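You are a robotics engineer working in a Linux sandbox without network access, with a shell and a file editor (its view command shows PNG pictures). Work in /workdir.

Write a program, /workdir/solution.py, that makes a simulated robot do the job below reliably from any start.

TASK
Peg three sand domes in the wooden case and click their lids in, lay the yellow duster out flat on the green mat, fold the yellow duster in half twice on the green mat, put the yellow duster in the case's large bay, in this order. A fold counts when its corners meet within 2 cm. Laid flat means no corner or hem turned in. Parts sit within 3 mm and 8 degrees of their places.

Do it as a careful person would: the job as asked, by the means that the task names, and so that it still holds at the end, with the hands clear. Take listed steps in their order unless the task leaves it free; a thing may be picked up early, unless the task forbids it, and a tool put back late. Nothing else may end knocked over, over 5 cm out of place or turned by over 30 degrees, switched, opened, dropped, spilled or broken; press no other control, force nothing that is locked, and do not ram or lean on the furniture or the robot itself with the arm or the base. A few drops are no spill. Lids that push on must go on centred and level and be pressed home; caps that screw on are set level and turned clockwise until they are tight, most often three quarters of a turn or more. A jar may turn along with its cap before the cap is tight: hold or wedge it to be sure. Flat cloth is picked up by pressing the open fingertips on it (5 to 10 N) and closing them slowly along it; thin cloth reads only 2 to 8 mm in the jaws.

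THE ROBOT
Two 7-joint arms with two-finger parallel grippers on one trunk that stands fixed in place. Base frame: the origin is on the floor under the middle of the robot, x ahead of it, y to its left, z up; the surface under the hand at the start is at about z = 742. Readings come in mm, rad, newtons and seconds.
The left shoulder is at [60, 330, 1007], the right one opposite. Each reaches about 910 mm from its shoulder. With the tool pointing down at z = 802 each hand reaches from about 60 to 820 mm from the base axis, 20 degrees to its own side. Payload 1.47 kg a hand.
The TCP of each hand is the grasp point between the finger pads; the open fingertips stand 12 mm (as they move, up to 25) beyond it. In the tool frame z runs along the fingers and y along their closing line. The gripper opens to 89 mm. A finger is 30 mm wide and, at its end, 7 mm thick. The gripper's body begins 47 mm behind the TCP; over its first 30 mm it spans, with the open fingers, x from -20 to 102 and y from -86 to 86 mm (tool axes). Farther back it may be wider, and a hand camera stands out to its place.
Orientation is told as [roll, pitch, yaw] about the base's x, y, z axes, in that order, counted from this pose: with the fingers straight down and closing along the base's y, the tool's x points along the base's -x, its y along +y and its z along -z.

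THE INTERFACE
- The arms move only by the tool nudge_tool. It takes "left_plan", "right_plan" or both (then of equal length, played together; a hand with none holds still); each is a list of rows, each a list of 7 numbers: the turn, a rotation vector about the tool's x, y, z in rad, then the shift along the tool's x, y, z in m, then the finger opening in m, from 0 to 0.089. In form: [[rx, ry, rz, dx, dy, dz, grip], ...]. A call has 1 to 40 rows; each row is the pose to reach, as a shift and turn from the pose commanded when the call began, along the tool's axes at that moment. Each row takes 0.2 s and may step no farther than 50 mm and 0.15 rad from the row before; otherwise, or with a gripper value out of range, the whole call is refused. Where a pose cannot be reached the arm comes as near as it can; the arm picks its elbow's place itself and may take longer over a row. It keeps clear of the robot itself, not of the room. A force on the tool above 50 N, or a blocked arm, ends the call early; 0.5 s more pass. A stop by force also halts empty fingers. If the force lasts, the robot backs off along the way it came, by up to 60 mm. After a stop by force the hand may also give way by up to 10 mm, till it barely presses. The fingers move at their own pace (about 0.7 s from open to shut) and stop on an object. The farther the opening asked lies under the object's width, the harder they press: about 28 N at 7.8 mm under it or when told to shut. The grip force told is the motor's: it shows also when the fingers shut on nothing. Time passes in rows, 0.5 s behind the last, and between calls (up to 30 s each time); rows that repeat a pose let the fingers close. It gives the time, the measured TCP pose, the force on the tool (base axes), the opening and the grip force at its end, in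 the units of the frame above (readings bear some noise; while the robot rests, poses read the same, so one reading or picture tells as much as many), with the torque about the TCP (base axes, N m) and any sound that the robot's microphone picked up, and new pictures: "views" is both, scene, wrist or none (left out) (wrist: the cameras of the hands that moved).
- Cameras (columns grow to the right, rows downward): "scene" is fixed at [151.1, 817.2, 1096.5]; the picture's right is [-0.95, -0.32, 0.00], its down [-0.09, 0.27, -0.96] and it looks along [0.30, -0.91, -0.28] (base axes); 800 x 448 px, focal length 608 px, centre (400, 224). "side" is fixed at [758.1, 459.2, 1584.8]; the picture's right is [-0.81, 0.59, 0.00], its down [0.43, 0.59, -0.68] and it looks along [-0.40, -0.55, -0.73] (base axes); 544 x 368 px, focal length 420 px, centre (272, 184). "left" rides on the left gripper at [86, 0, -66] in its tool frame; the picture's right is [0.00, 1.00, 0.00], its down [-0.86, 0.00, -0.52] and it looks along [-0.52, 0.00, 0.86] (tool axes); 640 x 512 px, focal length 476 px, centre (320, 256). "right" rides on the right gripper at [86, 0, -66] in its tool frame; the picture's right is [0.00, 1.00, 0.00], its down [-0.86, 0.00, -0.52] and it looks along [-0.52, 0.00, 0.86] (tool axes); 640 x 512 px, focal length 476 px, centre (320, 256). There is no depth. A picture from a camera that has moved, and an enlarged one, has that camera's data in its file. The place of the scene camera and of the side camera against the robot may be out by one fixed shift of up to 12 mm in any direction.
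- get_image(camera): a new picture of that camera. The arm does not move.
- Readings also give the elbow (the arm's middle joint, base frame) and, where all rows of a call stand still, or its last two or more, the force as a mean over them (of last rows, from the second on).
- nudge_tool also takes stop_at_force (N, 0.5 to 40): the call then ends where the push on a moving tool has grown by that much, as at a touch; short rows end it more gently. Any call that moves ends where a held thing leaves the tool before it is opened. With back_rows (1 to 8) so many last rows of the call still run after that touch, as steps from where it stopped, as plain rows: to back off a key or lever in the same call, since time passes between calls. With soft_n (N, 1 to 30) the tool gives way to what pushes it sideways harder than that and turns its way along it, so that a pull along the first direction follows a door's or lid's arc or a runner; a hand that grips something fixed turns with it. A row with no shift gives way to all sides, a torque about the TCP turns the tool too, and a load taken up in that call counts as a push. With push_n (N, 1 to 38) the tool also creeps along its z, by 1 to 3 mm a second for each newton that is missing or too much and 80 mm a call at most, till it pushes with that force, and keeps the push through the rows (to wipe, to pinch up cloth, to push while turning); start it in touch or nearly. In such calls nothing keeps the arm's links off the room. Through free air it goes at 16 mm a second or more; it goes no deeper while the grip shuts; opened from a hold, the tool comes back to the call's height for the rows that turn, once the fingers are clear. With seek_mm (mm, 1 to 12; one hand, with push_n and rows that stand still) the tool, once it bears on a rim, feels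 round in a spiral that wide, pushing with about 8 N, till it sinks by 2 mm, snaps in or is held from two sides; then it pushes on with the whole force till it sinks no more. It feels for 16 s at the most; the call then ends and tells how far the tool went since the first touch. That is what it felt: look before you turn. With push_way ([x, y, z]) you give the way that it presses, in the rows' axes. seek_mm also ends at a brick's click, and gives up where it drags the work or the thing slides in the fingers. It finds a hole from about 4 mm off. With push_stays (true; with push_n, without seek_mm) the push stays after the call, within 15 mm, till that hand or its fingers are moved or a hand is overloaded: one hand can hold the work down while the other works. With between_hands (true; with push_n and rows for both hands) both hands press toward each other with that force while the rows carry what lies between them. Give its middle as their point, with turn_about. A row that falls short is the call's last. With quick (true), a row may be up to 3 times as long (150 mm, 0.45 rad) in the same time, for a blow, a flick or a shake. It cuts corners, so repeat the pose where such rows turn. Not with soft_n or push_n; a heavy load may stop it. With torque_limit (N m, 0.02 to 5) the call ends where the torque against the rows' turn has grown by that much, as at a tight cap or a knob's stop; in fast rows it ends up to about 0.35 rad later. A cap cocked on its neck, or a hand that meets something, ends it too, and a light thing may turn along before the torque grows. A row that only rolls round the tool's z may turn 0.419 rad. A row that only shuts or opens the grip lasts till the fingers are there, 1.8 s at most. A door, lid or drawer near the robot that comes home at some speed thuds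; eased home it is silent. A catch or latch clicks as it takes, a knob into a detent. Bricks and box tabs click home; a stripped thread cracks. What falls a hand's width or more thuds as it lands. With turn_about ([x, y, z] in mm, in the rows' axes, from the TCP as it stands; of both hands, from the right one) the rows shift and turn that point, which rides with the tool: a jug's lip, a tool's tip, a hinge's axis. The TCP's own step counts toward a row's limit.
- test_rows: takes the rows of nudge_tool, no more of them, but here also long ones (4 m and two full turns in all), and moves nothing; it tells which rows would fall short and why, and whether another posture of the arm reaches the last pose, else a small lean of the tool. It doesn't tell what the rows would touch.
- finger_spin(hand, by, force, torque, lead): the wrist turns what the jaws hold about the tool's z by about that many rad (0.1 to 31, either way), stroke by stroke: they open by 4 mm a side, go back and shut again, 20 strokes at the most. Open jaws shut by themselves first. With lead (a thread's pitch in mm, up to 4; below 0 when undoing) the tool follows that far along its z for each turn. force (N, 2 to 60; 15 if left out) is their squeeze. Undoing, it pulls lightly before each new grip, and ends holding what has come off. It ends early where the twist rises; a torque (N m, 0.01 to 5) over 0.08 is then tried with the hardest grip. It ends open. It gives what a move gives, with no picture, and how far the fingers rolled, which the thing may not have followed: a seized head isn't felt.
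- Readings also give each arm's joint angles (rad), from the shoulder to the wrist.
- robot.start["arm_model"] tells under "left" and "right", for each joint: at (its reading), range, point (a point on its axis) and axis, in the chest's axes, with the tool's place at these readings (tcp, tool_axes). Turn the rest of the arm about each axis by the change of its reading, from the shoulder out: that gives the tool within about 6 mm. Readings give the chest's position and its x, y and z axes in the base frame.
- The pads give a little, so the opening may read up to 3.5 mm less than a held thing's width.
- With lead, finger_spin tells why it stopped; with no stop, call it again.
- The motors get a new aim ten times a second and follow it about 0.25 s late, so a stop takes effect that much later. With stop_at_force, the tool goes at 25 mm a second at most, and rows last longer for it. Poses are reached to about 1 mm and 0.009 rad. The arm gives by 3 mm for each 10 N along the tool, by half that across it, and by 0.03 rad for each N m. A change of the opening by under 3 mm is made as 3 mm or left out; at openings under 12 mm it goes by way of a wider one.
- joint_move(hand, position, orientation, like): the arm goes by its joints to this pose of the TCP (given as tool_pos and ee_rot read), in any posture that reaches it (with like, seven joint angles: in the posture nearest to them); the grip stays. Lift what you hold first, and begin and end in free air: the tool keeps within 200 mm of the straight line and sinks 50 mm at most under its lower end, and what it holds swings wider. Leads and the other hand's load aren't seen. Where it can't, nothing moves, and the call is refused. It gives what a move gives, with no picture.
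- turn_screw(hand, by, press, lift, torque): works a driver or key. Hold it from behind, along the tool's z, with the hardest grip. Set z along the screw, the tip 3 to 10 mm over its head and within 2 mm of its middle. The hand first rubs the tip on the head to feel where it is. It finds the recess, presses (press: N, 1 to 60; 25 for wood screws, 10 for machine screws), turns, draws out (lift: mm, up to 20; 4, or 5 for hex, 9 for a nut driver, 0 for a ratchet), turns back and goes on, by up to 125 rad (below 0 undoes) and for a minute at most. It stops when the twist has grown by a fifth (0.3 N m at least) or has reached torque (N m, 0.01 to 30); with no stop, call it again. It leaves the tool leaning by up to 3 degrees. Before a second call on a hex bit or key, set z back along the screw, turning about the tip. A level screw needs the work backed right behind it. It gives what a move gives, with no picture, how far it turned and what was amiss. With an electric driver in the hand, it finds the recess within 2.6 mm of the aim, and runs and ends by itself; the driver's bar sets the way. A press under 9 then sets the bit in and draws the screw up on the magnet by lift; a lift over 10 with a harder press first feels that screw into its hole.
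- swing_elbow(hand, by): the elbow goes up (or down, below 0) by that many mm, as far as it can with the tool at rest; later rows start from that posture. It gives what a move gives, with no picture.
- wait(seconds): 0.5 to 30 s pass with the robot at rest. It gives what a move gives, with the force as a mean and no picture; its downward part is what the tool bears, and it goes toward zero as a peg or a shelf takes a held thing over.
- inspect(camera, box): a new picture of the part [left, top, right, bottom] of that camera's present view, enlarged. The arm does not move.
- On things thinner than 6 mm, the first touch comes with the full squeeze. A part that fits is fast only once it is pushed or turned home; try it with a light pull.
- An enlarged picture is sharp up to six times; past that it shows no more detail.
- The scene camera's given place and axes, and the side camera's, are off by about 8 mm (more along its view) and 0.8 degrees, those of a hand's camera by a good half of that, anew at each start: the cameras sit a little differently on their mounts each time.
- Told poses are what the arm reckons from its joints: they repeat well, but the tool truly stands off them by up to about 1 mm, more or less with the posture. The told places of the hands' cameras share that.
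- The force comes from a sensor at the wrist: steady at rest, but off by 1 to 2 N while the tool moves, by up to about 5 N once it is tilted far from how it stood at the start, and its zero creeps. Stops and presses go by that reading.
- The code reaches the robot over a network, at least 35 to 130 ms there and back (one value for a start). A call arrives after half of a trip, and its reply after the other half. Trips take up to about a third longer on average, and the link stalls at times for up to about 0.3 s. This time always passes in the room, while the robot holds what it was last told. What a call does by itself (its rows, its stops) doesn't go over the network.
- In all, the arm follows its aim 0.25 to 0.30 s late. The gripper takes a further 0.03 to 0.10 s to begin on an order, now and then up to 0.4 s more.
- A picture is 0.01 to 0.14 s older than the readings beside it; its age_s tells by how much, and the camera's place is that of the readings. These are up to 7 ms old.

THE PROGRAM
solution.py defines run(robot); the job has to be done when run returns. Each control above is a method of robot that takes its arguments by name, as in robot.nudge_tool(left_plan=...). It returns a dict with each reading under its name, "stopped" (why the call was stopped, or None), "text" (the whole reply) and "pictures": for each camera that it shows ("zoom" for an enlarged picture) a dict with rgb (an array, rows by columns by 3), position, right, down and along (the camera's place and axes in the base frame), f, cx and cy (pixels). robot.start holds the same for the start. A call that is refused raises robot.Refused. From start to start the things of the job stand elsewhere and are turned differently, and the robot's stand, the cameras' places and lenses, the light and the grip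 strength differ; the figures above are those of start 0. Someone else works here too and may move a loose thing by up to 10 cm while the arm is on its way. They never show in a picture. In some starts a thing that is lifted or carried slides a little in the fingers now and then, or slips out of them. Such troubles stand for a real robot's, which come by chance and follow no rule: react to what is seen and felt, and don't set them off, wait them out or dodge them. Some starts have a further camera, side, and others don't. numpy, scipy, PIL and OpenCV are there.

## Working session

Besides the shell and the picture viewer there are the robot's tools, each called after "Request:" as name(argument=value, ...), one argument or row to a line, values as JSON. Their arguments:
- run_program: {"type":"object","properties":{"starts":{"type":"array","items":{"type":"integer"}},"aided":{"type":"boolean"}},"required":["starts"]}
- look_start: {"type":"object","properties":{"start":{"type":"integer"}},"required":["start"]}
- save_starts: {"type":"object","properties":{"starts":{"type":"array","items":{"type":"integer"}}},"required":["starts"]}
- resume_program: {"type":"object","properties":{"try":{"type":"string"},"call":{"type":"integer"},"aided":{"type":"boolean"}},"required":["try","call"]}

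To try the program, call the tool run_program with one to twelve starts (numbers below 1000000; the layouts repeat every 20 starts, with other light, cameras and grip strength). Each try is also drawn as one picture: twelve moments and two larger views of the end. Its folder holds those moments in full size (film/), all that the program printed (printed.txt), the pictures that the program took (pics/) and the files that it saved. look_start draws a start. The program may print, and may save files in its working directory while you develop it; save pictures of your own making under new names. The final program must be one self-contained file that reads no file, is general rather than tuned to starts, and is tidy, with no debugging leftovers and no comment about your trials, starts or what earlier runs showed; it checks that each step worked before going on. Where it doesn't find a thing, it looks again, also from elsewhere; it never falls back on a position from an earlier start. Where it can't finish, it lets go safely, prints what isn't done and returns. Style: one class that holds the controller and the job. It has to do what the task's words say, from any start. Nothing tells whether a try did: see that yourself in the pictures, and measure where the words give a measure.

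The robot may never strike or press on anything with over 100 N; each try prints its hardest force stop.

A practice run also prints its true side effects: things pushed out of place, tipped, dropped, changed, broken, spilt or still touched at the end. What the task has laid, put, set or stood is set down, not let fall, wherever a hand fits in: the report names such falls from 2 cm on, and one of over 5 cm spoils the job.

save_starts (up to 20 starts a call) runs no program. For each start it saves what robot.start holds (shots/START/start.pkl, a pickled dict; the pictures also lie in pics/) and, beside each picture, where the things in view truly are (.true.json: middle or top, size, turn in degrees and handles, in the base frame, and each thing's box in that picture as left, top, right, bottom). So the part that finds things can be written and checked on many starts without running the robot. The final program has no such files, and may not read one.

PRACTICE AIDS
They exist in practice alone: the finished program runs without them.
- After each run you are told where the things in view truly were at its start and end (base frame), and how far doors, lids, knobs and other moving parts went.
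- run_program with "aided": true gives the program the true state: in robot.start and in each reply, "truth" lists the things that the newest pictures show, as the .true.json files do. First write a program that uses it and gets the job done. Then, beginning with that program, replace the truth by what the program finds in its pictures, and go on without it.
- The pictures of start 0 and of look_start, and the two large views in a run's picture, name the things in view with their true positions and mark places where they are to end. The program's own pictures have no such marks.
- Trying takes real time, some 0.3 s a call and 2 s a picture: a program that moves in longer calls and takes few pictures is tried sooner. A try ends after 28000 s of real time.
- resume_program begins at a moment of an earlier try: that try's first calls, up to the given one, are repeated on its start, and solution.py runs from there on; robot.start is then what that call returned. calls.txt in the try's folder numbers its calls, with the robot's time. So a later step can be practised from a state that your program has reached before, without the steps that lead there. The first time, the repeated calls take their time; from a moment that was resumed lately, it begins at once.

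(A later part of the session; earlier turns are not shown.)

```bash
cd /workdir; cat src/d_1parts.py; cat src/c_fit.py
```

```text
    # ------------------------------------------------------------------ domes and lids: taking them up

    def clearance(self, points):
        """How far points lie from the mat, the board, and the case with its pegs and pegged domes."""
        z, (x, y) = points[..., 2], np.moveaxis(local(points, self.case), -1, 0)
        bays = np.minimum(*(outside(abs(x - middle) - half, abs(y) - BAY_HALF, CASE_FLOOR - z)
                            for middle, half in ((BAY_OFFSET, BAY_HALF), (PEG_OFFSET, PEG_BAY_HALF))))
        gaps = [z - TABLE, np.maximum(outside(abs(x) - CASE_HALF[0], abs(y) - CASE_HALF[1], z - CASE_TOP), -bays)]
        for row, pegged in zip(PEG_ROW, self.pegged):
            radius, top = (21, DOME.seat + DOME.foot) if pegged else (PEG.radius, PEG_TOP)
            gaps.append(outside(np.hypot(x - PEG_OFFSET, y - row) - radius, z - top))
        if self.board is not None:
            gaps.append(outside(*np.moveaxis(abs(local(points, self.board)) - BOARD_HALF, -1, 0), z - BOARD_TOP))
        return np.min(gaps, 0)

    def crowding(self, points, but):
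        """How far points lie from the loose things, all but the one at this place."""
        gaps = [np.full(points.shape[:-1], 99.0)]
        for solid in (DOME, LID):
            gaps += [norm(points - p) - 1.3 * solid.radius for p in self.loose[solid.kind] if norm(p - but) > solid.radius + 8]
        return np.min(gaps, 0)

    def look_at(self, aim, tilt):
        """Takes the left camera to where it sees a thing from above, or that much aslant, with nothing in the way."""
        easy, options = self.easy_yaw('left', aim), []
        for yaw in easy + np.arange(-6, 7) * 0.42:
            place, attitude = self.view_pose('left', aim, 170 if tilt else 220, yaw, tilt)
            eye = unit(place + axes_of(attitude) @ CAMERA - aim)
            sight = aim + np.linspace(12, 60, 13)[:, None] * eye
            room = min(self.clearance(sight).min(), self.crowding(sight, aim).min(), LID.radius + 3)
            options.append((0.5 * abs(yaw - easy) + 0.5 * abs(yaw - self.attitude['left'][0]) + 12 * abs(np.arccos(eye[2]) - tilt)
                            - room + self.misfit('left', place[None], attitude[None])[0], place, attitude))
        self.travel({'left': (*min(options, key=lambda option: option[0])[1:], 89)}, 830)

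    def examine(self, solid, guess):
        """The pose of a dome or lid near guess, from a look from above and one aslant; None if there is none."""
        reach = 0.5 * solid.radius + 8
        self.look_at(guess, 0)
        wide = self.picture('left')
        self.case = self.refine_box(wide, CASE_HALF, CASE_TOP, self.case)
        if self.board is not None:
            self.board = self.refine_box(wide, BOARD_HALF, BOARD_TOP, self.board)
        pics = [self.zoom('left', guess, 1.2 * solid.radius + reach)]
        part = self.fit(solid, pics, guess, reach)
        self.tell('top', part)  #dbg
        if part.match < 0.3:
            return None
        guess = on_plane(pics[0], project(pics[0], part.centre), guess[2])
        self.look_at(guess, CAMERA_TILT)
        pics.append(self.zoom('left', guess, 1.2 * solid.radius + 9))
        part = self.fit(solid, pics, guess, 7)
        self.tell('both', part)  #dbg
        gap = self.clearance(part.centre - UP * solid.foot)
        if part.tilt < 0.06 and abs(gap) < 2:
            part.centre = part.centre - UP * gap
        return part if part.match > 0.42 else None

    def plan_grasp(self, part):
        """How the fingers can close on a part: along its axis if it stands, else from straight above, and then best
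        across its axis, with the part at the pads' corner over which the hand will tip to stand it up.
        The hand leans only as far as the arm needs it to."""
        solid, stands = part.solid, part.tilt < 0.5
        easy = self.easy_yaw('left', part.centre)
        shape = np.r_[finger_points(solid.opening), finger_points(solid.width)]
        yaws, offsets, depths = np.array(list(itertools.product(
            easy + wrap(self.case[2] - easy, np.pi / 32) + np.arange(-27, 28) * np.pi / 32,
            np.linspace(-1, 1, 9) * (9.0 if solid is LID else 4), solid.depths if stands else (5.6, 4.9, 4.2, 3.5)))).T
        cost = 0.15 * abs(yaws - easy) + 0.9 * (depths.max() - depths)
        if stands:
            cost += 0.1 * abs(offsets)
        else:
            askew = abs(wrap(yaws + np.pi - bearing(part.axis)))
            cost += np.minimum(3 * askew + 0.6 * (offsets - offsets.min()), 4 + 0.1 * abs(offsets))
        for pitch, inward in ((0, 0), (0.1, 0), (-0.1, 0), (0, 0.06), (0.2, 0), (-0.2, 0), (0, 0.12), (0.3, 0), (-0.3, 0), (0.45, 0)):
            attitudes = np.c_[yaws, pitch * heading(yaws).T + inward * heading(easy) - unit(part.axis[:2]) * part.tilt * stands]
            axes = axes_of(attitudes)
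            places = part.centre - offsets[:, None] * axes[..., 0] + (depths - tip_length(solid.width))[:, None] * axes[..., 2]
            reached = np.flatnonzero(self.misfit('left', places, attitudes, 145) == 0)
            points = places[reached, None] + shape @ axes[reached].transpose(0, 2, 1)
            gaps = self.clearance(points).min(1)
            if (gaps > 0.5).any():
                crowded = np.maximum(8 - self.crowding(points, part.centre).min(1), 0)
                k = reached[np.argmin(cost[reached] + 0.6 * np.maximum(3.5 - gaps, 0) + 0.3 * crowded + 100 * (gaps <= 0.5))]
                ways = [axes[k] @ [aside, 0, -2 * solid.foot - 18] for aside in (0, 3, -3, 6, -6)]
                rooms = [min(self.clearance(places[k] + np.linspace(0.15, 1, 9)[:, None, None] * way + shape @ axes[k].T).min(), 4)
                         for way in ways]
                self.log('grasp yaw %.2f pitch %.2f %.2f off %.1f depth %.1f gap %.1f cost %.1f' % (yaws[k], pitch, inward, offsets[k], depths[k], gaps[reached == k][0], cost[k]), np.round(rooms, 1))  #dbg
                return SimpleNamespace(place=places[k], attitude=attitudes[k], way=ways[np.argmax(rooms)], room=max(rooms))
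        return None

    def make_room(self, part):
        """Pushes the board a little away from a part that lies close beside it; tells whether it did."""
        if self.board is None or self.board_pushes > 2:
            return False
        beside = local(part.centre, self.board)
        if not 0 < outside(*(abs(beside) - BOARD_HALF)) < 32:
            return False
        across = np.argmax(abs(beside) - BOARD_HALF)
        out, along = np.eye(2)[across] * np.sign(beside[across]), np.eye(2)[1 - across]
        easy = self.easy_yaw('left', part.centre)
        attitude = np.array([easy + wrap(self.board[2] + bearing(along) - easy, np.pi), 0, 0])
        for share in sorted(np.linspace(-0.8, 0.8, 17), key=abs):
            start, end = (at(placed(BOARD_HALF * (out + share * along) + out * off, self.board), TABLE + 2.5) + FINGERTIP
                          for off in (10, -4))
            points = start + finger_points(0) @ axes_of(attitude).T
            if (min(self.clearance(points).min(), self.crowding(points, part.centre).min(), norm(points - part.centre).min() - 11) > 1.5
                    and self.misfit('left', start[None], attitude[None], 145)[0] < 10):
                self.board_pushes += 1
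                self.travel({'left': (start + UP * 35, attitude, 0)}, 830)
                if not self.feel(start, 5):
                    self.feel(end, 12)
                    self.shift(['left'], 3 * unit(start - end))
                self.shift(['left'], UP * 60)
                return True
        return False

    def feel(self, place, force, step=5):
        """Moves the left hand slowly to a place; tells whether it met something on the way."""
        self.play({'left': [(place, None, None)]}, step=step, stop_at_force=force)
        return bool(self.reply['stopped'])

    def take(self, part, grasp):
        solid, axes = part.solid, axes_of(grasp.attitude)
        self.travel({'left': (grasp.place + grasp.way + UP * 8, grasp.attitude, solid.opening)}, 830)
        self.play({'left': [(grasp.place + grasp.way, None, None)]}, hold=1)
        if self.feel(grasp.place, 6) and norm(self.place['left'] - grasp.place) > 1.7:
            raise Trouble(f'the fingers met something beside a {solid.kind}')
        self.play({'left': [(None, None, solid.width + 3), (None, None, solid.width - 1), (None, None, solid.width - 8)]}, hold=2)
        self.say('gripped %s' % np.round(self.read('left', 'tool_pos') - grasp.place, 1), ['left'])  #dbg
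        if self.read('left', 'width') < solid.width - 5 or self.read('left', 'finger_force') < 4:
            raise Trouble(f'the fingers missed a {solid.kind}')
        offset = (part.centre - self.read('left', 'tool_pos')) @ axes * [1, 0, 1]
        self.held = SimpleNamespace(solid=solid, offset=offset, axis=part.axis @ axes)
        self.play({'left': [(self.place['left'] + unit(grasp.way) * 14, None, None)]}, step=7)
        self.play({'left': [(at(self.place['left'], 835 + solid.foot), None, None)]}, step=25)

    def holding_pose(self, centre, yaw):
        """The tool's pose that has the held part upright at centre."""
        axes = axes_of([yaw, 0, 0])
        axis = axes @ self.held.axis
        axes = Rotation.from_rotvec(unit(np.cross(axis, UP)) * np.arccos(np.clip(axis[2], -1, 1))).as_matrix() @ axes
        return centre - axes @ self.held.offset, attitude_of(axes, yaw)

    def set_down(self):
        """Sets the held part on bare mat, as nearly upright as the hand can tip it."""
        held, here = self.held, self.place['left']
        free = self.free[self.free[:, 0] > self.mat[0] + 100] if len(self.free) > 9 else np.array([at(here, TABLE)])
        spot = free[np.argmin(norm(free - here) + 9 * np.maximum(abs(norm((free - self.shoulder['left'])[:, :2]) - 440) - 130, 0))]
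        easy = self.easy_yaw('left', spot)
        yaws, tips = np.array(list(itertools.product(easy + np.arange(-13, 14) * 0.2, np.arange(-3, 23) * 0.05))).T
        attitudes = np.c_[yaws, -tips[:, None] * heading(yaws).T]
        axes = axes_of(attitudes)
        rise = (axes @ held.axis)[:, 2]
        radii, heights = np.concatenate(held.solid.parts).T
        under = (np.outer(np.sqrt(1 - np.minimum(rise ** 2, 1)), radii) - np.outer(rise, heights)).max(1)
        fingers = -((finger_points(held.solid.width) - held.offset) @ axes.transpose(0, 2, 1))[..., 2].min(1)
        places = spot + UP * np.maximum(under, fingers)[:, None] - axes @ held.offset
        k = np.argmin(np.arccos(np.clip(rise, -1, 1)) + 0.2 * np.maximum(fingers - under, 0) + 0.03 * abs(yaws - easy)
                      + self.misfit('left', places, attitudes))
        self.log('set down at', np.round(spot), 'yaw %.2f tip %.2f tilt %.2f drop %.1f' % (yaws[k], tips[k], np.arccos(min(rise[k], 1)), fingers[k] - under[k]))  #dbg
        middle, level = places[k] + axes[k] @ held.offset + UP * 14, attitudes[k] * [1, 0, 0]
        self.carry(middle + UP * 10 - axes_of(level) @ held.offset, level)
        self.play({'left': [(middle - axes_of(o) @ held.offset, o, None) for o in np.linspace(level, attitudes[k], 4)[1:]]}, hold=1)
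        self.feel(places[k], 3)
        self.drop_hold()

    def carry(self, place, attitude):
        """Takes the held part to a pose, gently and over all that stands on the table."""
        start = self.place['left']
        height = max(start[2], place[2], 835 + self.held.solid.foot)
        self.play({'left': [(at(start, height), None, None), (at(place, height), attitude, None), (place, None, None)]}, step=35, hold=1)

    def drop_hold(self, spare=8.0):
        """Opens the fingers a little round the held part and draws them off it."""
        solid, self.held = self.held.solid, None
        self.play({'left': [(None, None, solid.width + w) for w in (-2, 2, spare)]}, hold=2)
        self.shift(['left'], UP * (2 * solid.foot + 8), step=10)
        self.shift(['left'], UP * 35)

    # ------------------------------------------------------------------ domes and lids: putting them in

    def aim_at(self, target, place, gap):
        """Holds the part upright at a gap over a target, and looks at both until they are in line.
        Gives the place of the target's top, and the tool's pose that has the part's foot on it."""
        held, easy = self.held, self.easy_yaw('left', place)
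        yaw = easy + wrap(self.case[2] - easy, np.pi)
        for look in range(4):
            top = place + UP * target.parts[-1][-1, 1]
            pose = self.holding_pose(top + UP * (gap + held.solid.foot), yaw)
            if norm(pose[1][1:]) > held.solid.slant:
                raise Trouble(f'the {held.solid.kind} sits askew in the fingers')
            if not look:
                self.carry(*pose)
            elif norm(pose[0] - self.place['left']) < 2.5 and norm(pose[1] - self.attitude['left']) < 0.06:
                return top, pose[0] - UP * gap, pose[1]
            else:
                self.play({'left': [(*pose, None)]}, hold=1)
            here, axes = self.read('left', 'tool_pos'), self.tool_axes('left')
            centre, axis = here + axes @ held.offset, axes @ held.axis
            pics = [self.zoom('left', centre, 1.2 * held.solid.radius + 5)]
            part = self.refine(held.solid, pics, centre, axis, 0.7, 0.1)
            slid = self.fit(held.solid, pics, centre, 6, 0.7, axis)
            self.tell('held %s' % np.round((part.centre - here) @ axes - held.offset, 1), part); self.tell('slid', slid)  #dbg
            part = slid if slid.score > 1.15 * part.score + 3 else part
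            seen = self.fit_upright(target, [self.zoom('left', place, 1.2 * target.radius + 9)], place, 7)
            self.tell('target %s' % np.round(seen.centre - place, 1), seen)  #dbg
            if part.match < 0.25 or seen.match < 0.28:
                raise Trouble(f'the {held.solid.kind} or its place is not where it should be')
            held.offset, held.axis, place = (part.centre - here) @ axes, part.axis @ axes, at(seen.centre, place[2])
        raise Trouble(f'the {held.solid.kind} does not come in line')

    def insert(self, target, place, gap, depth, enough):
        """Lowers the held part onto or into a target, by that depth if it will go, and at least far enough.
        Where it bears on the rim, it is lifted and aimed again, a hair aside from the third time on."""
        for attempt in range(5):
            top, touch, attitude = self.aim_at(target, place, gap)
            touch = touch + at(0.5 * (attempt > 1) * heading(2.1 * attempt), 0)
            for height in (12, 8, 5, 3):
                self.play({'left': [(touch + UP * height, attitude, None)]}, step=18, hold=1)
                self.log('  line', np.round(self.read('left', 'tool_pos') - touch, 2))  #dbg
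            self.feel(touch - UP * depth, 4, step=1.5)
            self.say('in %s' % np.round(self.read('left', 'tool_pos') - touch, 1), ['left'])  #dbg
            if touch[2] - self.read('left', 'tool_pos')[2] > enough:
                return
            self.shift(['left'], UP * 15, step=8)
            place = at(top, place[2])
        raise Trouble(f'a {self.held.solid.kind} does not go in')

    def peg_dome(self, k):
        self.insert(PEG, self.peg(k), 55, PEG_TOP - CASE_FLOOR, 3.5)
        self.shift(['left'], 0, push_n=4, hold=4)
        self.drop_hold(7)
        seat, pics = at(self.peg(k), DOME.seat), []
        for tilt in (CAMERA_TILT, 0):
            self.look_at(seat + UP * DOME.foot, tilt)
            pics.append(self.zoom('left', seat, 38))
        dome = self.fit(DOME, pics, seat, 6, 0.5)
        self.tell('seat %s' % np.round(dome.centre - seat, 1), dome)  #dbg
        if dome.match > 0.3 and dome.tilt < 0.08 and norm(dome.centre[:2] - seat[:2]) < 8 and abs(dome.centre[2] - seat[2]) < 4:
            self.pegged[k] = True

    def lid_in_collar(self, k):
        """The place of the lid in this peg's dome, once home; None if the collar shows empty."""
        seat = at(self.peg(k), DOME.seat)
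        self.look_at(seat + UP * DOME.foot, 0)
        pic = self.zoom('left', seat, 34)
        collar = at(self.fit_upright(DOME, [pic], seat, 7).centre, LID.seat)
        rings = collar + np.c_[heading(np.arange(24) * np.pi / 12).T, np.zeros(24)] * np.array([3.5, 7.2, 11.5])[:, None, None]
        inside, rim, around = cv2.remap(pic['rgb'][..., 1], project(pic, rings).astype(np.float32), None, cv2.INTER_LINEAR)
        self.log('collar', np.round(collar, 1), np.percentile(inside, 30), np.median(rim), around.max())  #dbg
        return collar if np.percentile(inside, 30) > 0.65 * np.median(rim) > around.max() else None

    def click_lid(self, k):
        """Sets the held lid in the collar and presses it with the shut fingertips, harder each time, until it snaps.
        The arm gives outward under a push, so the hand draws inward by as much."""
        snaps = self.snaps
        self.insert(DOME, at(self.peg(k), DOME.seat), 26, 2.6, 1.3)
        self.drop_hold()
        for force in (10, 16, 25, 0):
            lid = self.lid_in_collar(k)
            if lid is None or self.lidded[k] or not force:
                break
            handle, easy = lid + UP * LID_HANDLE + FINGERTIP, self.easy_yaw('left', lid)
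            self.travel({'left': (handle + UP * 25, np.array([easy, 0, 0]), 0)})
            self.shift(['left'], -UP * 19, step=10, hold=1)
            self.feel(handle - UP * 2, 2, step=2)
            self.say('on handle %.1f' % (self.read('left', 'tool_pos')[2] - handle[2]), ['left'])  #dbg
            self.shift(['left'], at(0.12 * force * heading(easy), 0), push_n=force, step=0.4, hold=4)
            self.say('pressed %.1f' % (self.read('left', 'tool_pos')[2] - handle[2]), ['left'])  #dbg
            height = self.read('left', 'tool_pos')[2] - handle[2]
            self.lidded[k] = bool(abs(height) < 2.5 and (self.snaps > snaps or force > 20))
            self.shift(['left'], UP * 30, step=15)
        if lid is None:
            self.lidded[k] = None

    def next_part(self, solid):
        """Examines the likely places, those that misled before last, until a dome or lid shows."""
        for guess in sorted(self.loose[solid.kind], key=lambda p: sum(norm(p - q) < 8 for q in self.mistaken))[:5]:
            part = self.examine(solid, guess)
            if part:
                part.guess = guess
                return part
            self.mistaken.append(guess)
        return None

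    def fit_parts(self, solid, done, put_in):
        """Brings a dome or a lid to each peg where it is not yet done."""
        unseen = 0
        for _ in range(14):
            if None not in done or unseen > 4:
                break
            try:
                self.look_over(unseen)
                part = self.next_part(solid)
                if part is None:
                    unseen += 1
                    continue
                grasp = self.plan_grasp(part)
                if (grasp is None or grasp.room < 2.5) and self.make_room(part):
                    continue
                if grasp is None:
                    self.mistaken.append(part.guess)
                    unseen += 1
                    continue
                self.take(part, grasp)
                if part.tilt < 0.5:
                    put_in(done.index(None))
                else:
                    self.set_down()
            except Trouble as trouble:
                self.log('TROUBLE', trouble)  #dbg
                self.recover()
        if not all(done):
            raise Trouble(f'{sum(map(bool, done))} of 3 {solid.kind}s are in place')

    def recover(self):
        """Frees the left hand: it backs off, and sets down what it still holds."""
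        for _ in range(3):
            try:
                if self.held and self.read('left', 'width') < self.held.solid.width - 5:
                    self.held = None
                if not self.held:
                    self.shift(['left'], 0, grip=min(self.read('left', 'width') + 6, 89), hold=1)
                self.lift(['left'], max(850 - self.place['left'][2], 5))
                if self.held:
                    self.set_down()
                return
            except Trouble as trouble:
                self.log('TROUBLE again', trouble)  #dbg
                self.free = self.free[norm(self.free - self.fingertip('left') * [1, 1, 0] - UP * TABLE) > 60]
        raise Trouble('the left hand cannot be freed')

    # ------------------------------------------------------------------ fitting turned things to pictures

    @staticmethod
    def outline(solid, slant):
        """The edges of an upright solid that show from (sin slant, 0, cos slant): points and their tangents."""
        key = round(slant / 0.04)
        if key not in solid.outlines:
            eye = np.array([np.sin(key * 0.04), 0, np.cos(key * 0.04)])
            turn = np.linspace(0, 2 * np.pi, 181)
            out = np.outer(np.cos(turn), np.cross([0, 1, 0], eye)) + np.outer(np.sin(turn), [0, 1, 0])
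            loops = [np.c_[r * heading(turn).T, np.full(len(turn), z)] for r, z in solid.rings]
            for part in solid.parts:
                r, z = part[np.argmax(np.c_[norm(out[:, :2]), out[:, 2]] @ part.T, 1)].T
                loops.append(np.c_[r[:, None] * unit(out[:, :2]), z])
            points, tangents = [], []
            for loop in loops:
                run = np.r_[0, np.cumsum(norm(np.diff(loop, axis=0)))]
                marks = np.linspace(0, run[-1], int(run[-1] / solid.step), endpoint=False)
                here, ahead, behind = (np.stack([np.interp(marks + d, run, c, period=run[-1]) for c in loop.T], 1)
                                       for d in (0, 0.3, -0.3))
                fresh = np.all([norm(here[:, None] - p).min(1) > 0.55 * solid.step for p in points] + [marks >= 0], 0)
                points.append(here[fresh] if fresh.any() else here[:1])
                tangents.append((ahead - behind)[fresh] if fresh.any() else (ahead - behind)[:1])
            points, tangents = np.concatenate(points), unit(np.concatenate(tangents))
            ray = points[:, None] + np.linspace(0.3, 2.5 * solid.radius, 70)[:, None] * eye
            hidden = sum((norm(ray[..., :2]) < np.interp(ray[..., 2], p[:, 1], p[:, 0], 0, 0) - 0.1).any(1) for p in solid.parts)
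            solid.outlines[key] = points[hidden == 0], tangents[hidden == 0]
        return solid.outlines[key]

    def edges_of(self, solid, pic, centre, axis):
        """A solid's edges as offsets from its middle, their pixels, and their normals in the picture."""
        eye = unit(pic['position'] - centre)
        side = unit(np.cross(axis, eye + 1e-5))
        frame = np.stack([np.cross(side, axis), side, axis])
        points, tangents = (v @ frame for v in self.outline(solid, np.arccos(np.clip(eye @ axis, -1, 1))))
        pixels = project(pic, centre + points)
        return points, pixels, unit(project(pic, centre + points + 0.1 * tangents) - pixels) @ [[0, 1], [-1, 0]]

    def likely_poses(self, solid, pics, guess, reach, axes):
        """Tries the solid along all these axes and at every shift within reach; gives the best few (middle, axis)."""
        scores, sights = 0, []
        for pic in pics:
            cell = 0.4 * solid.step
            size, half = pic['f'] * cell / norm(guess - pic['position']), int(reach / cell)
            small = cv2.resize(np.sqrt(pic['rgb'].astype(np.float32)), None, None, 1 / size, 1 / size, cv2.INTER_AREA)
            dx, dy = (cv2.Sobel(small, -1, *d) / 8 for d in ((1, 0), (0, 1)))
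            slopes = np.stack([norm(dx * np.cos(a) + dy * np.sin(a)) for a in np.arange(8) * np.pi / 8])
            sharp = np.maximum(slopes - 0.7 * np.roll(slopes, 4, 0), 0)
            pad = half + int(1.5 * solid.radius / cell) + 3
            marks = np.pad(sharp / (sharp + 0.35) - 0.3, ((0, 0), (pad, pad), (pad, pad)))
            windows = np.lib.stride_tricks.sliding_window_view(marks, (2 * half + 1,) * 2, (1, 2))
            best, pixels = [], []
            for axis in axes:
                _, uv, normals = self.edges_of(solid, pic, guess, axis)
                u, v = np.clip(np.round((uv + 0.5) / size - 0.5).astype(int) + pad - half, 0, np.array(windows.shape[2:0:-1]) - 1).T
                votes = windows[np.round(bearing(normals) * 8 / np.pi).astype(int) % 8, v, u].sum(0)
                best.append(votes.max())
                pixels.append((np.array(np.unravel_index(votes.argmax(), votes.shape))[::-1] - half) * size)
            scores = scores + np.array(best)
            sights.append(unit(rays(pic, project(pic, guess) + np.array(pixels))))
        found = []
        for k in np.argsort(-scores):
            if len(found) < 5 and all(axes[k] @ axis < 0.96 for _, axis in found):
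                across = [np.eye(3) - np.outer(s[k], s[k]) for s in sights]
                centre = np.linalg.solve(sum(across) + 1e-3 * np.eye(3), sum(a @ p['position'] for a, p in zip(across, pics)) + 1e-3 * guess)
                found.append((centre, axes[k]))
        return found

    def refine(self, solid, pics, centre, axis, give=5.0, tilt_give=0.3):
        """Draws a solid's pose onto the pictures' edges, from a pose that is right within give (mm) and tilt_give.
        Each camera may stand a little off its told place."""
        first, first_axis, slips = centre, axis, np.zeros((len(pics), 3))
        for reach in solid.step * np.array([1.2, 1.0, 0.7, 0.5, 0.35, 0.25, 0.2, 0.2]):
            weights = 1 / np.r_[np.broadcast_to(give, 3), [tilt_give] * 3, [0.25] * slips.size]
            rows = [np.c_[np.diag(weights), weights * np.r_[first - centre, np.cross(axis, first_axis), -slips.ravel()]],
                    np.r_[0, 0, 0, 100 * axis, np.zeros(slips.size + 1)][None]]
            matches = []
            for k, pic in enumerate(pics):
                points, pixels, normals = self.edges_of(solid, pic, centre + slips[k], axis)
                scale = pic['f'] / ((centre - pic['position']) @ pic['along'])
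                off, weight = self.nearest_edges(pic, pixels, normals, reach * scale, max(1.0, 0.07 * scale))
                across = normals[:, :1] * pic['right'] + normals[:, 1:] * pic['down']
                across = across - pic['along'] * (across * rays(pic, pixels)).sum(1, keepdims=True)
                rows.append(np.c_[across, np.cross(points, across), np.kron(np.eye(len(pics))[k], across), off / scale]
                            * np.sqrt(weight)[:, None] / (2 * reach))
                matches.append(weight)
            rows = np.concatenate(rows)
            move = np.linalg.lstsq(rows[:, :-1], rows[:, -1], rcond=None)[0]
            centre, axis, slips = centre + move[:3], Rotation.from_rotvec(move[3:6]).apply(axis), slips + move[6:].reshape(-1, 3)
        return SimpleNamespace(solid=solid, centre=centre, axis=axis, tilt=np.arccos(np.clip(axis[2], -1, 1)), slips=slips,
                               match=min(m.mean() for m in matches), score=sum((m - 0.25).sum() for m in matches))

    @staticmethod
    def nearest_edges(pic, pixels, normals, reach, gap):
        """How far along its normal each pixel's nearest edge lies, and how much (0 to 1) that edge is to be trusted."""
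        if 'soft' not in pic:
            pic['soft'] = cv2.GaussianBlur(np.sqrt(pic['rgb'].astype(np.float32)), (0, 0), 1.0)
        steps = np.linspace(-2, 2, 33) * reach
        ahead, behind = (cv2.remap(pic['soft'], (pixels[:, None] + normals[:, None] * (steps[:, None] + d)).astype(np.float32),
                                   None, cv2.INTER_LINEAR, borderMode=cv2.BORDER_REPLICATE) for d in (gap, -gap))
        jump = norm(ahead - behind)
        peak = (jump[:, 1:-1] >= np.maximum(jump[:, :-2], jump[:, 2:])) * jump[:, 1:-1]
        merit = peak ** 2 / (peak ** 2 + 0.6 ** 2) * np.exp(-(steps[1:-1] / reach) ** 2)
        return steps[1 + merit.argmax(1)], merit.max(1)

    def fit(self, solid, pics, guess, reach, tilt=np.pi, about=UP):
        """The pose of a solid that lies within reach of guess and within tilt of an axis, and how well it matches."""
        poses = self.likely_poses(solid, pics, guess, reach, np.r_[[about], AXES[AXES @ about > np.cos(tilt)]])
        return max((self.refine(solid, pics, *pose) for pose in poses), key=lambda f: f.score)

    def fit_upright(self, solid, pics, guess, reach):
        """The place of a solid that is known to stand upright at the height of guess."""
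        centre = self.likely_poses(solid, pics, guess, reach, UP[None])[0][0]
        centre = on_plane(pics[0], project(pics[0], centre), guess[2])
        return self.refine(solid, pics, centre, UP, (3, 3, 0.05), 0.005)
```

```bash
cd /workdir; cat src/d_0survey.py src/c_vision.py
```

```text
    # ------------------------------------------------------------------ finding the things

    def mat_mask(self, pic):
        red, blue, light = self.tints(pic, 2.0)
        return ((abs(red) < 0.15) & (abs(blue) < 0.15) & (light > -0.8)).astype(np.uint8)

    def grid_pixels(self, pic):
        """Pixels on the lines of the mat's grid."""
        mat = cv2.erode(self.mat_mask(pic), np.ones((11, 11), np.uint8)) > 0
        smooth = cv2.GaussianBlur(np.log(pic['rgb'].astype(np.float32).mean(2) + 3), (0, 0), 1.5)
        xx, yy, xy = (cv2.Sobel(smooth, -1, *d) for d in ((2, 0), (0, 2), (1, 1)))
        ridge = np.hypot((xx - yy) / 2, xy) - (xx + yy) / 2
        pixels = np.argwhere(mat & (ridge > np.percentile(ridge[mat], 96)))[:, ::-1]
        return pixels[np.linspace(0, len(pixels) - 1, 1500).astype(int)]

    def calibrate(self, pics):
        """Finds how the cameras sit on the hands: all pictures must show one and the same square grid on the mat."""
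        pixels = [self.grid_pixels(pic) for pic in pics]

        def on_mat(x):
            errors = dict(zip(HANDS, x[:12].reshape(2, 6)))
            return [on_plane(self.mounted(pic, errors[pic['hand']]), uv, TABLE) for pic, uv in zip(pics, pixels)]

        def off_grid(x):
            return wrap(local(np.concatenate(on_mat(x)), grid + x[12:] * [1, 1, 0.001]), GRID)

        def wave(angle):
            return np.exp(2j * np.pi / GRID * local(first, np.r_[first.mean(0)[:2], angle])).mean(0)

        x = np.zeros(15)
        first = on_mat(x)[0]
        angle = max(np.arange(-0.8, 0.8, 0.01), key=lambda a: abs(wave(a)).sum())
        grid = np.r_[placed(np.angle(wave(angle)) * GRID / 2 / np.pi, np.r_[first.mean(0)[:2], angle]), angle]
        for gate in (14, 8, 4, 2.5, 2):
            off = abs(off_grid(x))
            on_line = (off < gate) & (off[:, ::-1] > gate)
            x = least_squares(lambda x: np.r_[off_grid(x)[on_line] / 2, x[:12] / np.tile(np.repeat([3, 5], 3), 2)], x,
                              loss='soft_l1', max_nfev=5).x
        self.log('CAL', np.round(x, 1).tolist(), np.round(np.median(abs(off_grid(x)).min(1).reshape(-1, 1500), 1), 2))  #dbg
        self.mounts = dict(zip(HANDS, x[:12].reshape(2, 6)))

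    def plan_view(self, pic, layers, z, cell):
        """The places of a grid of cells at height z, and layers of a picture at these places (zero where unseen)."""
        middle = on_plane(pic, [pic['cx'], pic['cy']], z)
        steps = np.arange(-0.85, 0.85, cell / norm(middle - pic['position'])) * norm(middle - pic['position'])
        places = middle + np.stack(np.meshgrid(steps, steps, [0], indexing='ij'), -1)[:, :, 0]
        pixels = project(pic, places).astype(np.float32)
        seen = self.in_view(pic, pixels)
        return places, np.stack([cv2.remap(layer.astype(np.float32), pixels, None, cv2.INTER_LINEAR) * seen for layer in layers], -1)

    def mat_corner(self, pics):
        """The near right corner of as much of the mat as the pictures show."""
        seen = []
        for pic in pics:
            mat = cv2.morphologyEx(self.mat_mask(pic), cv2.MORPH_OPEN, np.ones((15, 15), np.uint8))
            labels = cv2.connectedComponents(mat)[1]
            seen.append(on_plane(pic, np.argwhere(labels == np.bincount(labels[labels > 0]).argmax())[::7, ::-1], TABLE))
        return np.percentile(np.concatenate(seen)[:, :2], 0.02, axis=0)

    def find_box(self, pic, half, top, pattern, turn):
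        """The pose of the box whose pattern (weights of wood and of maroon at its own places) fits the picture best,
        and how well it fits. The box is taken to lie beside the case, once that is known."""
        red, blue, _ = self.tints(pic)
        wood = (abs(red - 0.62) < 0.22) & (blue > -0.42)
        places, layers = self.plan_view(pic, [1.0 * wood - self.mat_mask(pic), red > 0.84], top - 4, 4.0)
        if half is BOARD_HALF:
            layers[(abs(local(places, self.case)) < CASE_HALF + 10).all(-1)] = 0
        steps = np.arange(-55, 56) * 4.0
        around, best = np.stack(np.meshgrid(steps, steps, indexing='ij'), -1), (-1, None)
        for angle in np.arange(-turn / 2, turn / 2, 0.06):
            weights = np.stack(pattern(local(around, np.array([0, 0, angle]))), -1).astype(np.float32)
            scores = sum(cv2.filter2D(layers[..., k], -1, weights[..., k], borderType=cv2.BORDER_CONSTANT) for k in (0, 1))
            score = scores.max() / (abs(weights[..., 0]).sum() + np.maximum(weights[..., 1], 0).sum())
            if score > best[0]:
                best = score, np.r_[places.reshape(-1, 3)[scores.argmax(), :2], angle]
        return self.refine_box(pic, half, top, best[1]), best[0]

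    def refine_box(self, pic, half, top, pose):
        """Draws the outline of a box that stands on the mat onto the picture's edges."""
        ways = np.repeat([[1, 0], [0, 1], [-1, 0], [0, -1]], 40, 0)
        points = (ways + ways[:, ::-1] * np.tile(np.linspace(-0.93, 0.93, 40), 4)[:, None]) * half
        mat = self.mat_mask(pic)
        for reach in (4, 3, 2, 1.5, 1, 1):
            xy, out = placed(points, pose), placed(ways, pose) - pose[:2]
            facing = ((pic['position'][:2] - xy) * out).sum(1) > 0
            edge = np.c_[xy, np.where(facing, TABLE, top)]
            along = project(pic, edge + np.cross(UP, np.c_[out, 0 * facing])) - project(pic, edge)
            pixels, normals = project(pic, edge), unit(along) @ [[0, 1], [-1, 0]]
            scale = ((project(pic, edge + np.c_[out, 0 * facing]) - pixels) * normals).sum(1)
            off, weight = self.nearest_edges(pic, pixels, normals, reach * abs(scale).mean(), 1.0)
            beyond = (pixels + normals * (scale * 9)[:, None]).astype(np.float32)
            weight = weight * self.in_view(pic, pixels) * cv2.remap(mat, beyond[None], None, cv2.INTER_NEAREST)[0]
            rows = np.r_[np.c_[out, cross(xy - pose[:2], out), off / scale] * weight[:, None], np.diag([0.3, 0.3, 30, 0])]
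            pose = pose + np.linalg.lstsq(rows[:, :3], rows[:, 3], rcond=None)[0]
        return pose

    def find_case(self, pic):
        def pattern(xy):
            body, near = ((abs(xy) < CASE_HALF + margin).all(-1) for margin in (0, 25))
            bay = (abs(xy - [PEG_OFFSET, 0]) < [PEG_BAY_HALF, BAY_HALF]).all(-1)
            return 1.0 * (body & ~bay) - (near & ~body), 4.0 * bay - 1.0 * (near & ~bay)

        return self.find_box(pic, CASE_HALF, CASE_TOP, pattern, 2 * np.pi)

    def find_board(self, pic):
        def pattern(xy):
            body, near = ((abs(xy) < BOARD_HALF + margin).all(-1) for margin in (0, 30))
            return 2.0 * body - near, 0.0 * body

        return self.find_box(pic, BOARD_HALF, BOARD_TOP, pattern, np.pi)

    def spots_of(self, pic, layer, z, inner, outer, least):
        """The places on the mat round which a layer is higher at the inner radius than at the outer, on most sides;
        the strongest first."""
        places, view = self.plan_view(pic, [layer, np.ones_like(layer)], z, 1.0)
        view = cv2.GaussianBlur(view, (0, 0), 1.8)
        inside, around = (np.stack([np.roll(view, np.round(r * heading(a)).astype(int), (0, 1)) for a in np.arange(12) * np.pi / 6])
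                          for r in (inner, outer))
        steps = np.sort((inside[..., 0] - around[..., 0]) * around[..., 1], 0)
        scores = steps[1:5].mean(0) * (places[..., 0] > self.mat[0] + 8)
        found = []
        while scores.max() > least:
            found.append(places.reshape(-1, 3)[scores.argmax()])
            scores[norm(places - found[-1]) < 1.2 * outer] = 0
        return found

    def free_places(self, pic, room):
        """Places with so much bare mat all round them."""
        places, mat = self.plan_view(pic, [self.mat_mask(pic)], TABLE, 5.0)
        return places[5 * cv2.distanceTransform((mat[..., 0] > 0.5).astype(np.uint8), cv2.DIST_L2, 3) > room]

    def survey(self):
        """Looks at the mat from far and near with both hands, for the cameras' true places and the room to work in."""
        aims = {'left': at([430, 210], TABLE), 'right': at([490, -200], TABLE)}
        for h in HANDS:
            self.posture(h, *self.view_pose(h, aims[h], 560, -1.5 * np.pi))
        self.shift(HANDS, 0, grip=89)
        pics = [self.picture(h) for h in HANDS]
        self.mat = self.mat_corner(pics)
        self.case = self.find_case(pics[0])[0]
        self.travel({'left': (*self.view_pose('left', at(self.case[:2] + [0, 230], TABLE), 380, -np.pi), 89),
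                     'right': (*self.view_pose('right', at([500, self.case[1] - 500], TABLE), 450, -np.pi), 89)})
        pics += [self.picture(h) for h in HANDS]
        self.mat = self.mat_corner(pics)
        self.wall = self.mat[1] - 30
        self.near_x = max(self.mat[0] + 25, 330 + 0.5 * max(0, self.wall + 620))
        self.left_y = self.case[1] - 170
        for h, aside in zip(HANDS, (280, -300)):
            free = np.concatenate([self.free_places(pic, 60) for pic in pics if pic['hand'] == h])
            if len(free):
                aims[h] = free[norm(free[:, :2] - [520, self.case[1] + aside]).argmin()]
        for turn in (1.4, -1.4):
            self.travel({h: (*self.view_pose(h, aims[h], far, self.easy_yaw(h, aims[h]) + turn, CAMERA_TILT), 89)
                         for h, far in zip(HANDS, (190, 240))})
            pics += [self.picture(h) for h in HANDS]
        self.calibrate(pics)
        self.log('mat', np.round(self.mat), 'near', self.near_x)  #dbg

    def look_over(self, attempt=0):
        """Finds the case and the board from above, and the likely places of loose domes and lids.
        Later attempts look from elsewhere."""
        aside = np.array([0, 90]) + (attempt > 0) * 90 * heading(2.4 * attempt)
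        for _ in range(3):
            pose = self.view_pose('left', at(self.case[:2] + aside, TABLE), 540, -1.5 * np.pi)
            self.travel({'left': (*pose, 89), 'right': self.rest_pose('right')}, 860)
            self.tidy_arm('left')
            pic = self.picture('left')
            case, score = self.find_case(pic)
            if score > 0.6:
                break
            aside = np.array([0, 0]) if aside.any() else self.random.uniform(-150, 150, 2)
            self.case = case if score > 0.35 else self.case
        else:
            raise Trouble('the case is not to be seen')
        self.case = case
        board, score = self.find_board(pic)
        self.board = board if score > 0.45 else None
        self.free = self.free_places(pic, 50)
        red, blue, light = self.tints(pic)
        pale = (np.clip(blue / 0.35 + 0.85, 0, 1) * (light > 0.1) * (abs(red - 0.48) < 0.23)).astype(np.float32)
        domes = self.spots_of(pic, light + np.maximum(red - 0.4, 0) < -1.15, TABLE + 24, 14, 33, 0.2)
        lids = self.spots_of(pic, cv2.morphologyEx(pale, cv2.MORPH_OPEN, np.ones((3, 3))), TABLE + 10, 3, 11, 0.18)
        pegs = [self.peg(k) for k in range(3)]
        lids = [p for p in lids if all(norm(np.cross(p - d, unit(d - pic['position']))) > 24 for d in domes)
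                and all(norm(p - peg) > 17 for peg in pegs)]
        domes = [p for p in domes if all(norm(p - peg) > 30 for peg, has in zip(pegs, self.pegged) if has)]
        self.loose = {'dome': domes, 'lid': lids}
        self.log('OVER case', np.round(self.case, 2).tolist(), 'board', np.round(board, 2).tolist(), {k: [np.round(p[:2]).astype(int).tolist() for p in v] for k, v in self.loose.items()})  #dbg

    def peg(self, k):
        return at(placed([PEG_OFFSET, PEG_ROW[k]], self.case), PEG_TOP)
    # ------------------------------------------------------------------ pictures

    def picture(self, hand, box=None):
        """A picture of a hand's camera, or an enlarged part of it, with the camera's true place."""
        if box is None:
            reply = self.robot.get_image(camera=hand)
            self.truth = reply.get('truth', self.truth)  #dbg
            told = reply['pictures'][hand]
        else:
            told = self.robot.inspect(camera=hand, box=box)['pictures']['zoom']
        pic = {k: np.array(told[k], float) for k in ('position', 'right', 'down', 'along', 'f')}
        pic.update(rgb=np.asarray(told['rgb']), cx=told['cx'] - 0.5, cy=told['cy'] - 0.5, hand=hand)
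        if box is None:
            self.lenses[hand] = pic['f'], pic['cx'], pic['cy'], *pic['rgb'].shape[1::-1]
        pic = self.mounted(pic, self.mounts[hand])
        self.keep(pic, hand)  #dbg
        return pic

    def zoom(self, hand, aim, half):
        """An enlarged picture of all that lies within half of aim."""
        f, cx, cy, width, height = self.lenses[hand]
        x, y, z = (aim - self.read(hand, 'tool_pos')) @ self.tool_axes(hand) - CAMERA
        down, along = -x * np.cos(CAMERA_TILT) - z * np.sin(CAMERA_TILT), z * np.cos(CAMERA_TILT) - x * np.sin(CAMERA_TILT)
        size = np.minimum(np.array([1.25, 1]) * half * f / along, [width / 2, height / 2])
        middle = np.clip([cx + f * y / along, cy + f * down / along], size, [width, height] - size)
        return self.picture(hand, [int(v) for v in (*(middle - size), *(middle + size))])

    @staticmethod
    def mounted(pic, error):
        """The picture with its camera shifted (mm) and turned (mrad) along the camera's own axes."""
        axes = np.stack([pic['right'], pic['down'], pic['along']], 1)
        right, down, along = (axes @ Rotation.from_rotvec(error[3:] / 1000).as_matrix()).T
        return dict(pic, position=pic['position'] + axes @ error[:3], right=right, down=down, along=along)

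    @staticmethod
    def tints(pic, blur=1.0):
        """How much redder and bluer than the mat each pixel is, and its log brightness against the mat's."""
        log = np.log(cv2.GaussianBlur(pic['rgb'].astype(np.float32), (0, 0), blur) + 3)
        red, blue = log[..., 0] - log[..., 1], log[..., 2] - log[..., 1]
        lit = log[..., 1] > np.log(35)
        mat = lit & (red < np.percentile(red[lit], 4) + 0.12)
        return red - np.median(red[mat]), blue - np.median(blue[mat]), log[..., 1] - np.median(log[..., 1][mat])

    def duster_mask(self, pic):
        red, blue, _ = self.tints(pic)
        yellow = ((blue < -0.33) & (red > 0.25) & (red < 0.62 - 0.08 * blue)).astype(np.uint8)
        count, labels = cv2.connectedComponents(cv2.morphologyEx(yellow, cv2.MORPH_OPEN, np.ones((6, 6), np.uint8)))
        deep = np.bincount(labels[(blue < -0.65) & (labels > 0)], minlength=count)
        if deep.max() < 300:
            return None
        mask = (labels == deep.argmax()).astype(np.uint8)
        rim = yellow | ((blue < -0.08) & (red > 0.42) & (red < 0.6))
        for _ in range(7):
            mask = cv2.dilate(mask, np.ones((3, 3), np.uint8)) & rim
        return cv2.morphologyEx(mask, cv2.MORPH_CLOSE, np.ones((3, 3), np.uint8))

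    def duster_shape(self, pic, z=TABLE + 2):
        """The duster's outline seen from above, in steps of 2 mm anticlockwise, with its tips."""
        mask = self.duster_mask(pic)
        if mask is None:
            return None
        pixels = max(cv2.findContours(mask, cv2.RETR_EXTERNAL, cv2.CHAIN_APPROX_NONE)[0], key=cv2.contourArea)[:, 0]
        points = on_plane(pic, pixels, z)[:, :2]
        points = sum(np.roll(points, k, 0) for k in (-1, 0, 1)) / 3
        area = cv2.contourArea(points.astype(np.float32), True)
        ring = np.r_[points, points[:1]][::1 if area > 0 else -1]
        run = np.r_[0, np.cumsum(norm(np.diff(ring, axis=0)))]
        line = np.stack([np.interp(np.arange(0, run[-1] - 1, 2.0), run, ring[:, k]) for k in (0, 1)], 1)
        cut = ~self.in_view(pic, pixels)
        return SimpleNamespace(line=line, area=abs(area), centre=line.mean(0), tips=self.tips(line),
                               cut=points[cut].mean(0) if cut.sum() > 3 else None, rucks=self.rucks(pic, mask, z))

    @staticmethod
    def rucks(pic, mask, z):
        """The places well within the duster's outline where its shading shows a ridge or the edge of a layer."""
        scale = pic['f'] * -pic['along'][2] / (pic['position'][2] - z)
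        shade = cv2.GaussianBlur(np.log(pic['rgb'][..., :2].astype(np.float32).mean(2) + 3), (0, 0), 1.6 * scale)
        slope = np.hypot(cv2.Sobel(shade, -1, 1, 0), cv2.Sobel(shade, -1, 0, 1)) / 8 * scale
        steep = (slope > max(0.026, 6 * np.median(slope[mask > 0]))) & (cv2.distanceTransform(mask, cv2.DIST_L2, 5) > 17 * scale)
        return on_plane(pic, np.argwhere(steep & (steep.sum() > 20 * scale ** 2))[:, ::-1], z)[:, :2]

    @staticmethod
    def in_view(pic, pixels):
        """Which pixels of a hand camera lie clear of the picture's border and of the open fingers."""
        height, width = pic['rgb'].shape[:2]
        u, v = pixels[..., 0], pixels[..., 1]
        x, y = abs(u - pic['cx']) / pic['f'], (v - pic['cy']) / pic['f']
        return (u > 1) & (v > 1) & (u < width - 2) & (v < height - 2) & ~((y > 0.225) & (x > np.maximum(0.46 - 0.35 * (y - 0.225), 0.39)))

    @staticmethod
    def tips(line):
        """The outline's sharp bends, each with its two straight edges and how well it passes for a real corner."""
        count = len(line)
        before, after = np.roll(line, 14, 0) - line, np.roll(line, -14, 0) - line
        angles = np.arctan2(cross(after, before), (before * after).sum(1)) % (2 * np.pi)
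        least = np.min([np.roll(angles, k) for k in range(-8, 9)], 0)
        found = []
        for i in np.flatnonzero((angles < 2.4) & (angles <= least)):
            edges = []
            for way in (1, -1):
                points = line[(i + way * np.arange(3, min(170, count // 2))) % count]
                n = 8
                while n < len(points) and abs(cross(points[:n] - points[0], unit(points[n] - points[0]))).max() < 2.5 + 0.02 * n:
                    n += 1
                near = points[:max(8, min(n - 4, 35))]
                along = np.linalg.svd(near - near.mean(0))[2][0]
                edges.append(SimpleNamespace(through=near.mean(0), length=2.0 * n + 4, points=points,
                                             along=along * np.sign(along @ (near[-1] - near[0]))))
            a, b = edges
            angle = np.arctan2(cross(a.along, b.along), a.along @ b.along) % (2 * np.pi)
            corner = line[i]
            if abs(angle - np.pi / 2) < 0.7:
                corner = a.through + a.along * cross(b.through - a.through, b.along) / cross(a.along, b.along)
            blunt = norm(line - corner).min()
            real = (np.exp(-((angle - np.pi / 2) / 0.22) ** 2 - (max(blunt - 3, 0) / 4) ** 2)
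                    * min(1, min(a.length, b.length) / 60))
            found.append(SimpleNamespace(index=i, point=line[i], corner=corner, angle=angles[i], edges=edges, real=real,
                                         blunt=blunt, inward=unit(unit(before[i]) + unit(after[i]))))
        return found

    def square_of(self, shape):
        """The four-sided figure that the outline follows: its corners, and how far the outline leaves it."""
        corners = cv2.boxPoints(cv2.minAreaRect(shape.line.astype(np.float32))).astype(float)
        corners = corners[::1 if cross(corners[1] - corners[0], corners[2] - corners[1]) > 0 else -1]
        for _ in range(2):
            along = unit(np.roll(corners, -1, 0) - corners)
            inside = cross(along, shape.line[:, None] - corners)
            sides = []
            for k in range(4):
                points = shape.line[abs(inside).argmin(1) == k]
                if len(points) < 20:
                    return None
                x = cv2.fitLine(points.astype(np.float32), cv2.DIST_HUBER, 0, 0.01, 0.01)[:, 0].astype(float)
                sides.append((x[2:], x[:2]))
            if any(abs(cross(sides[k - 1][1], sides[k][1])) < 0.5 for k in range(4)):
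                return None
            corners = np.array([p + u * cross(q - p, v) / cross(u, v) for (p, u), (q, v) in zip(sides, np.roll(sides, 1, 0))])
        inside = cross(unit(np.roll(corners, -1, 0) - corners), shape.line[:, None] - corners)
        return SimpleNamespace(line=shape.line, rucks=shape.rucks, corners=corners, centre=corners.mean(0),
                               sides=norm(np.roll(corners, -1, 0) - corners),
                               wavy=abs(inside).min(1).max(), blunt=norm(shape.line[:, None] - corners).min(0),
                               skew=abs(norm(corners[0] - corners[2]) - norm(corners[1] - corners[3])))
```

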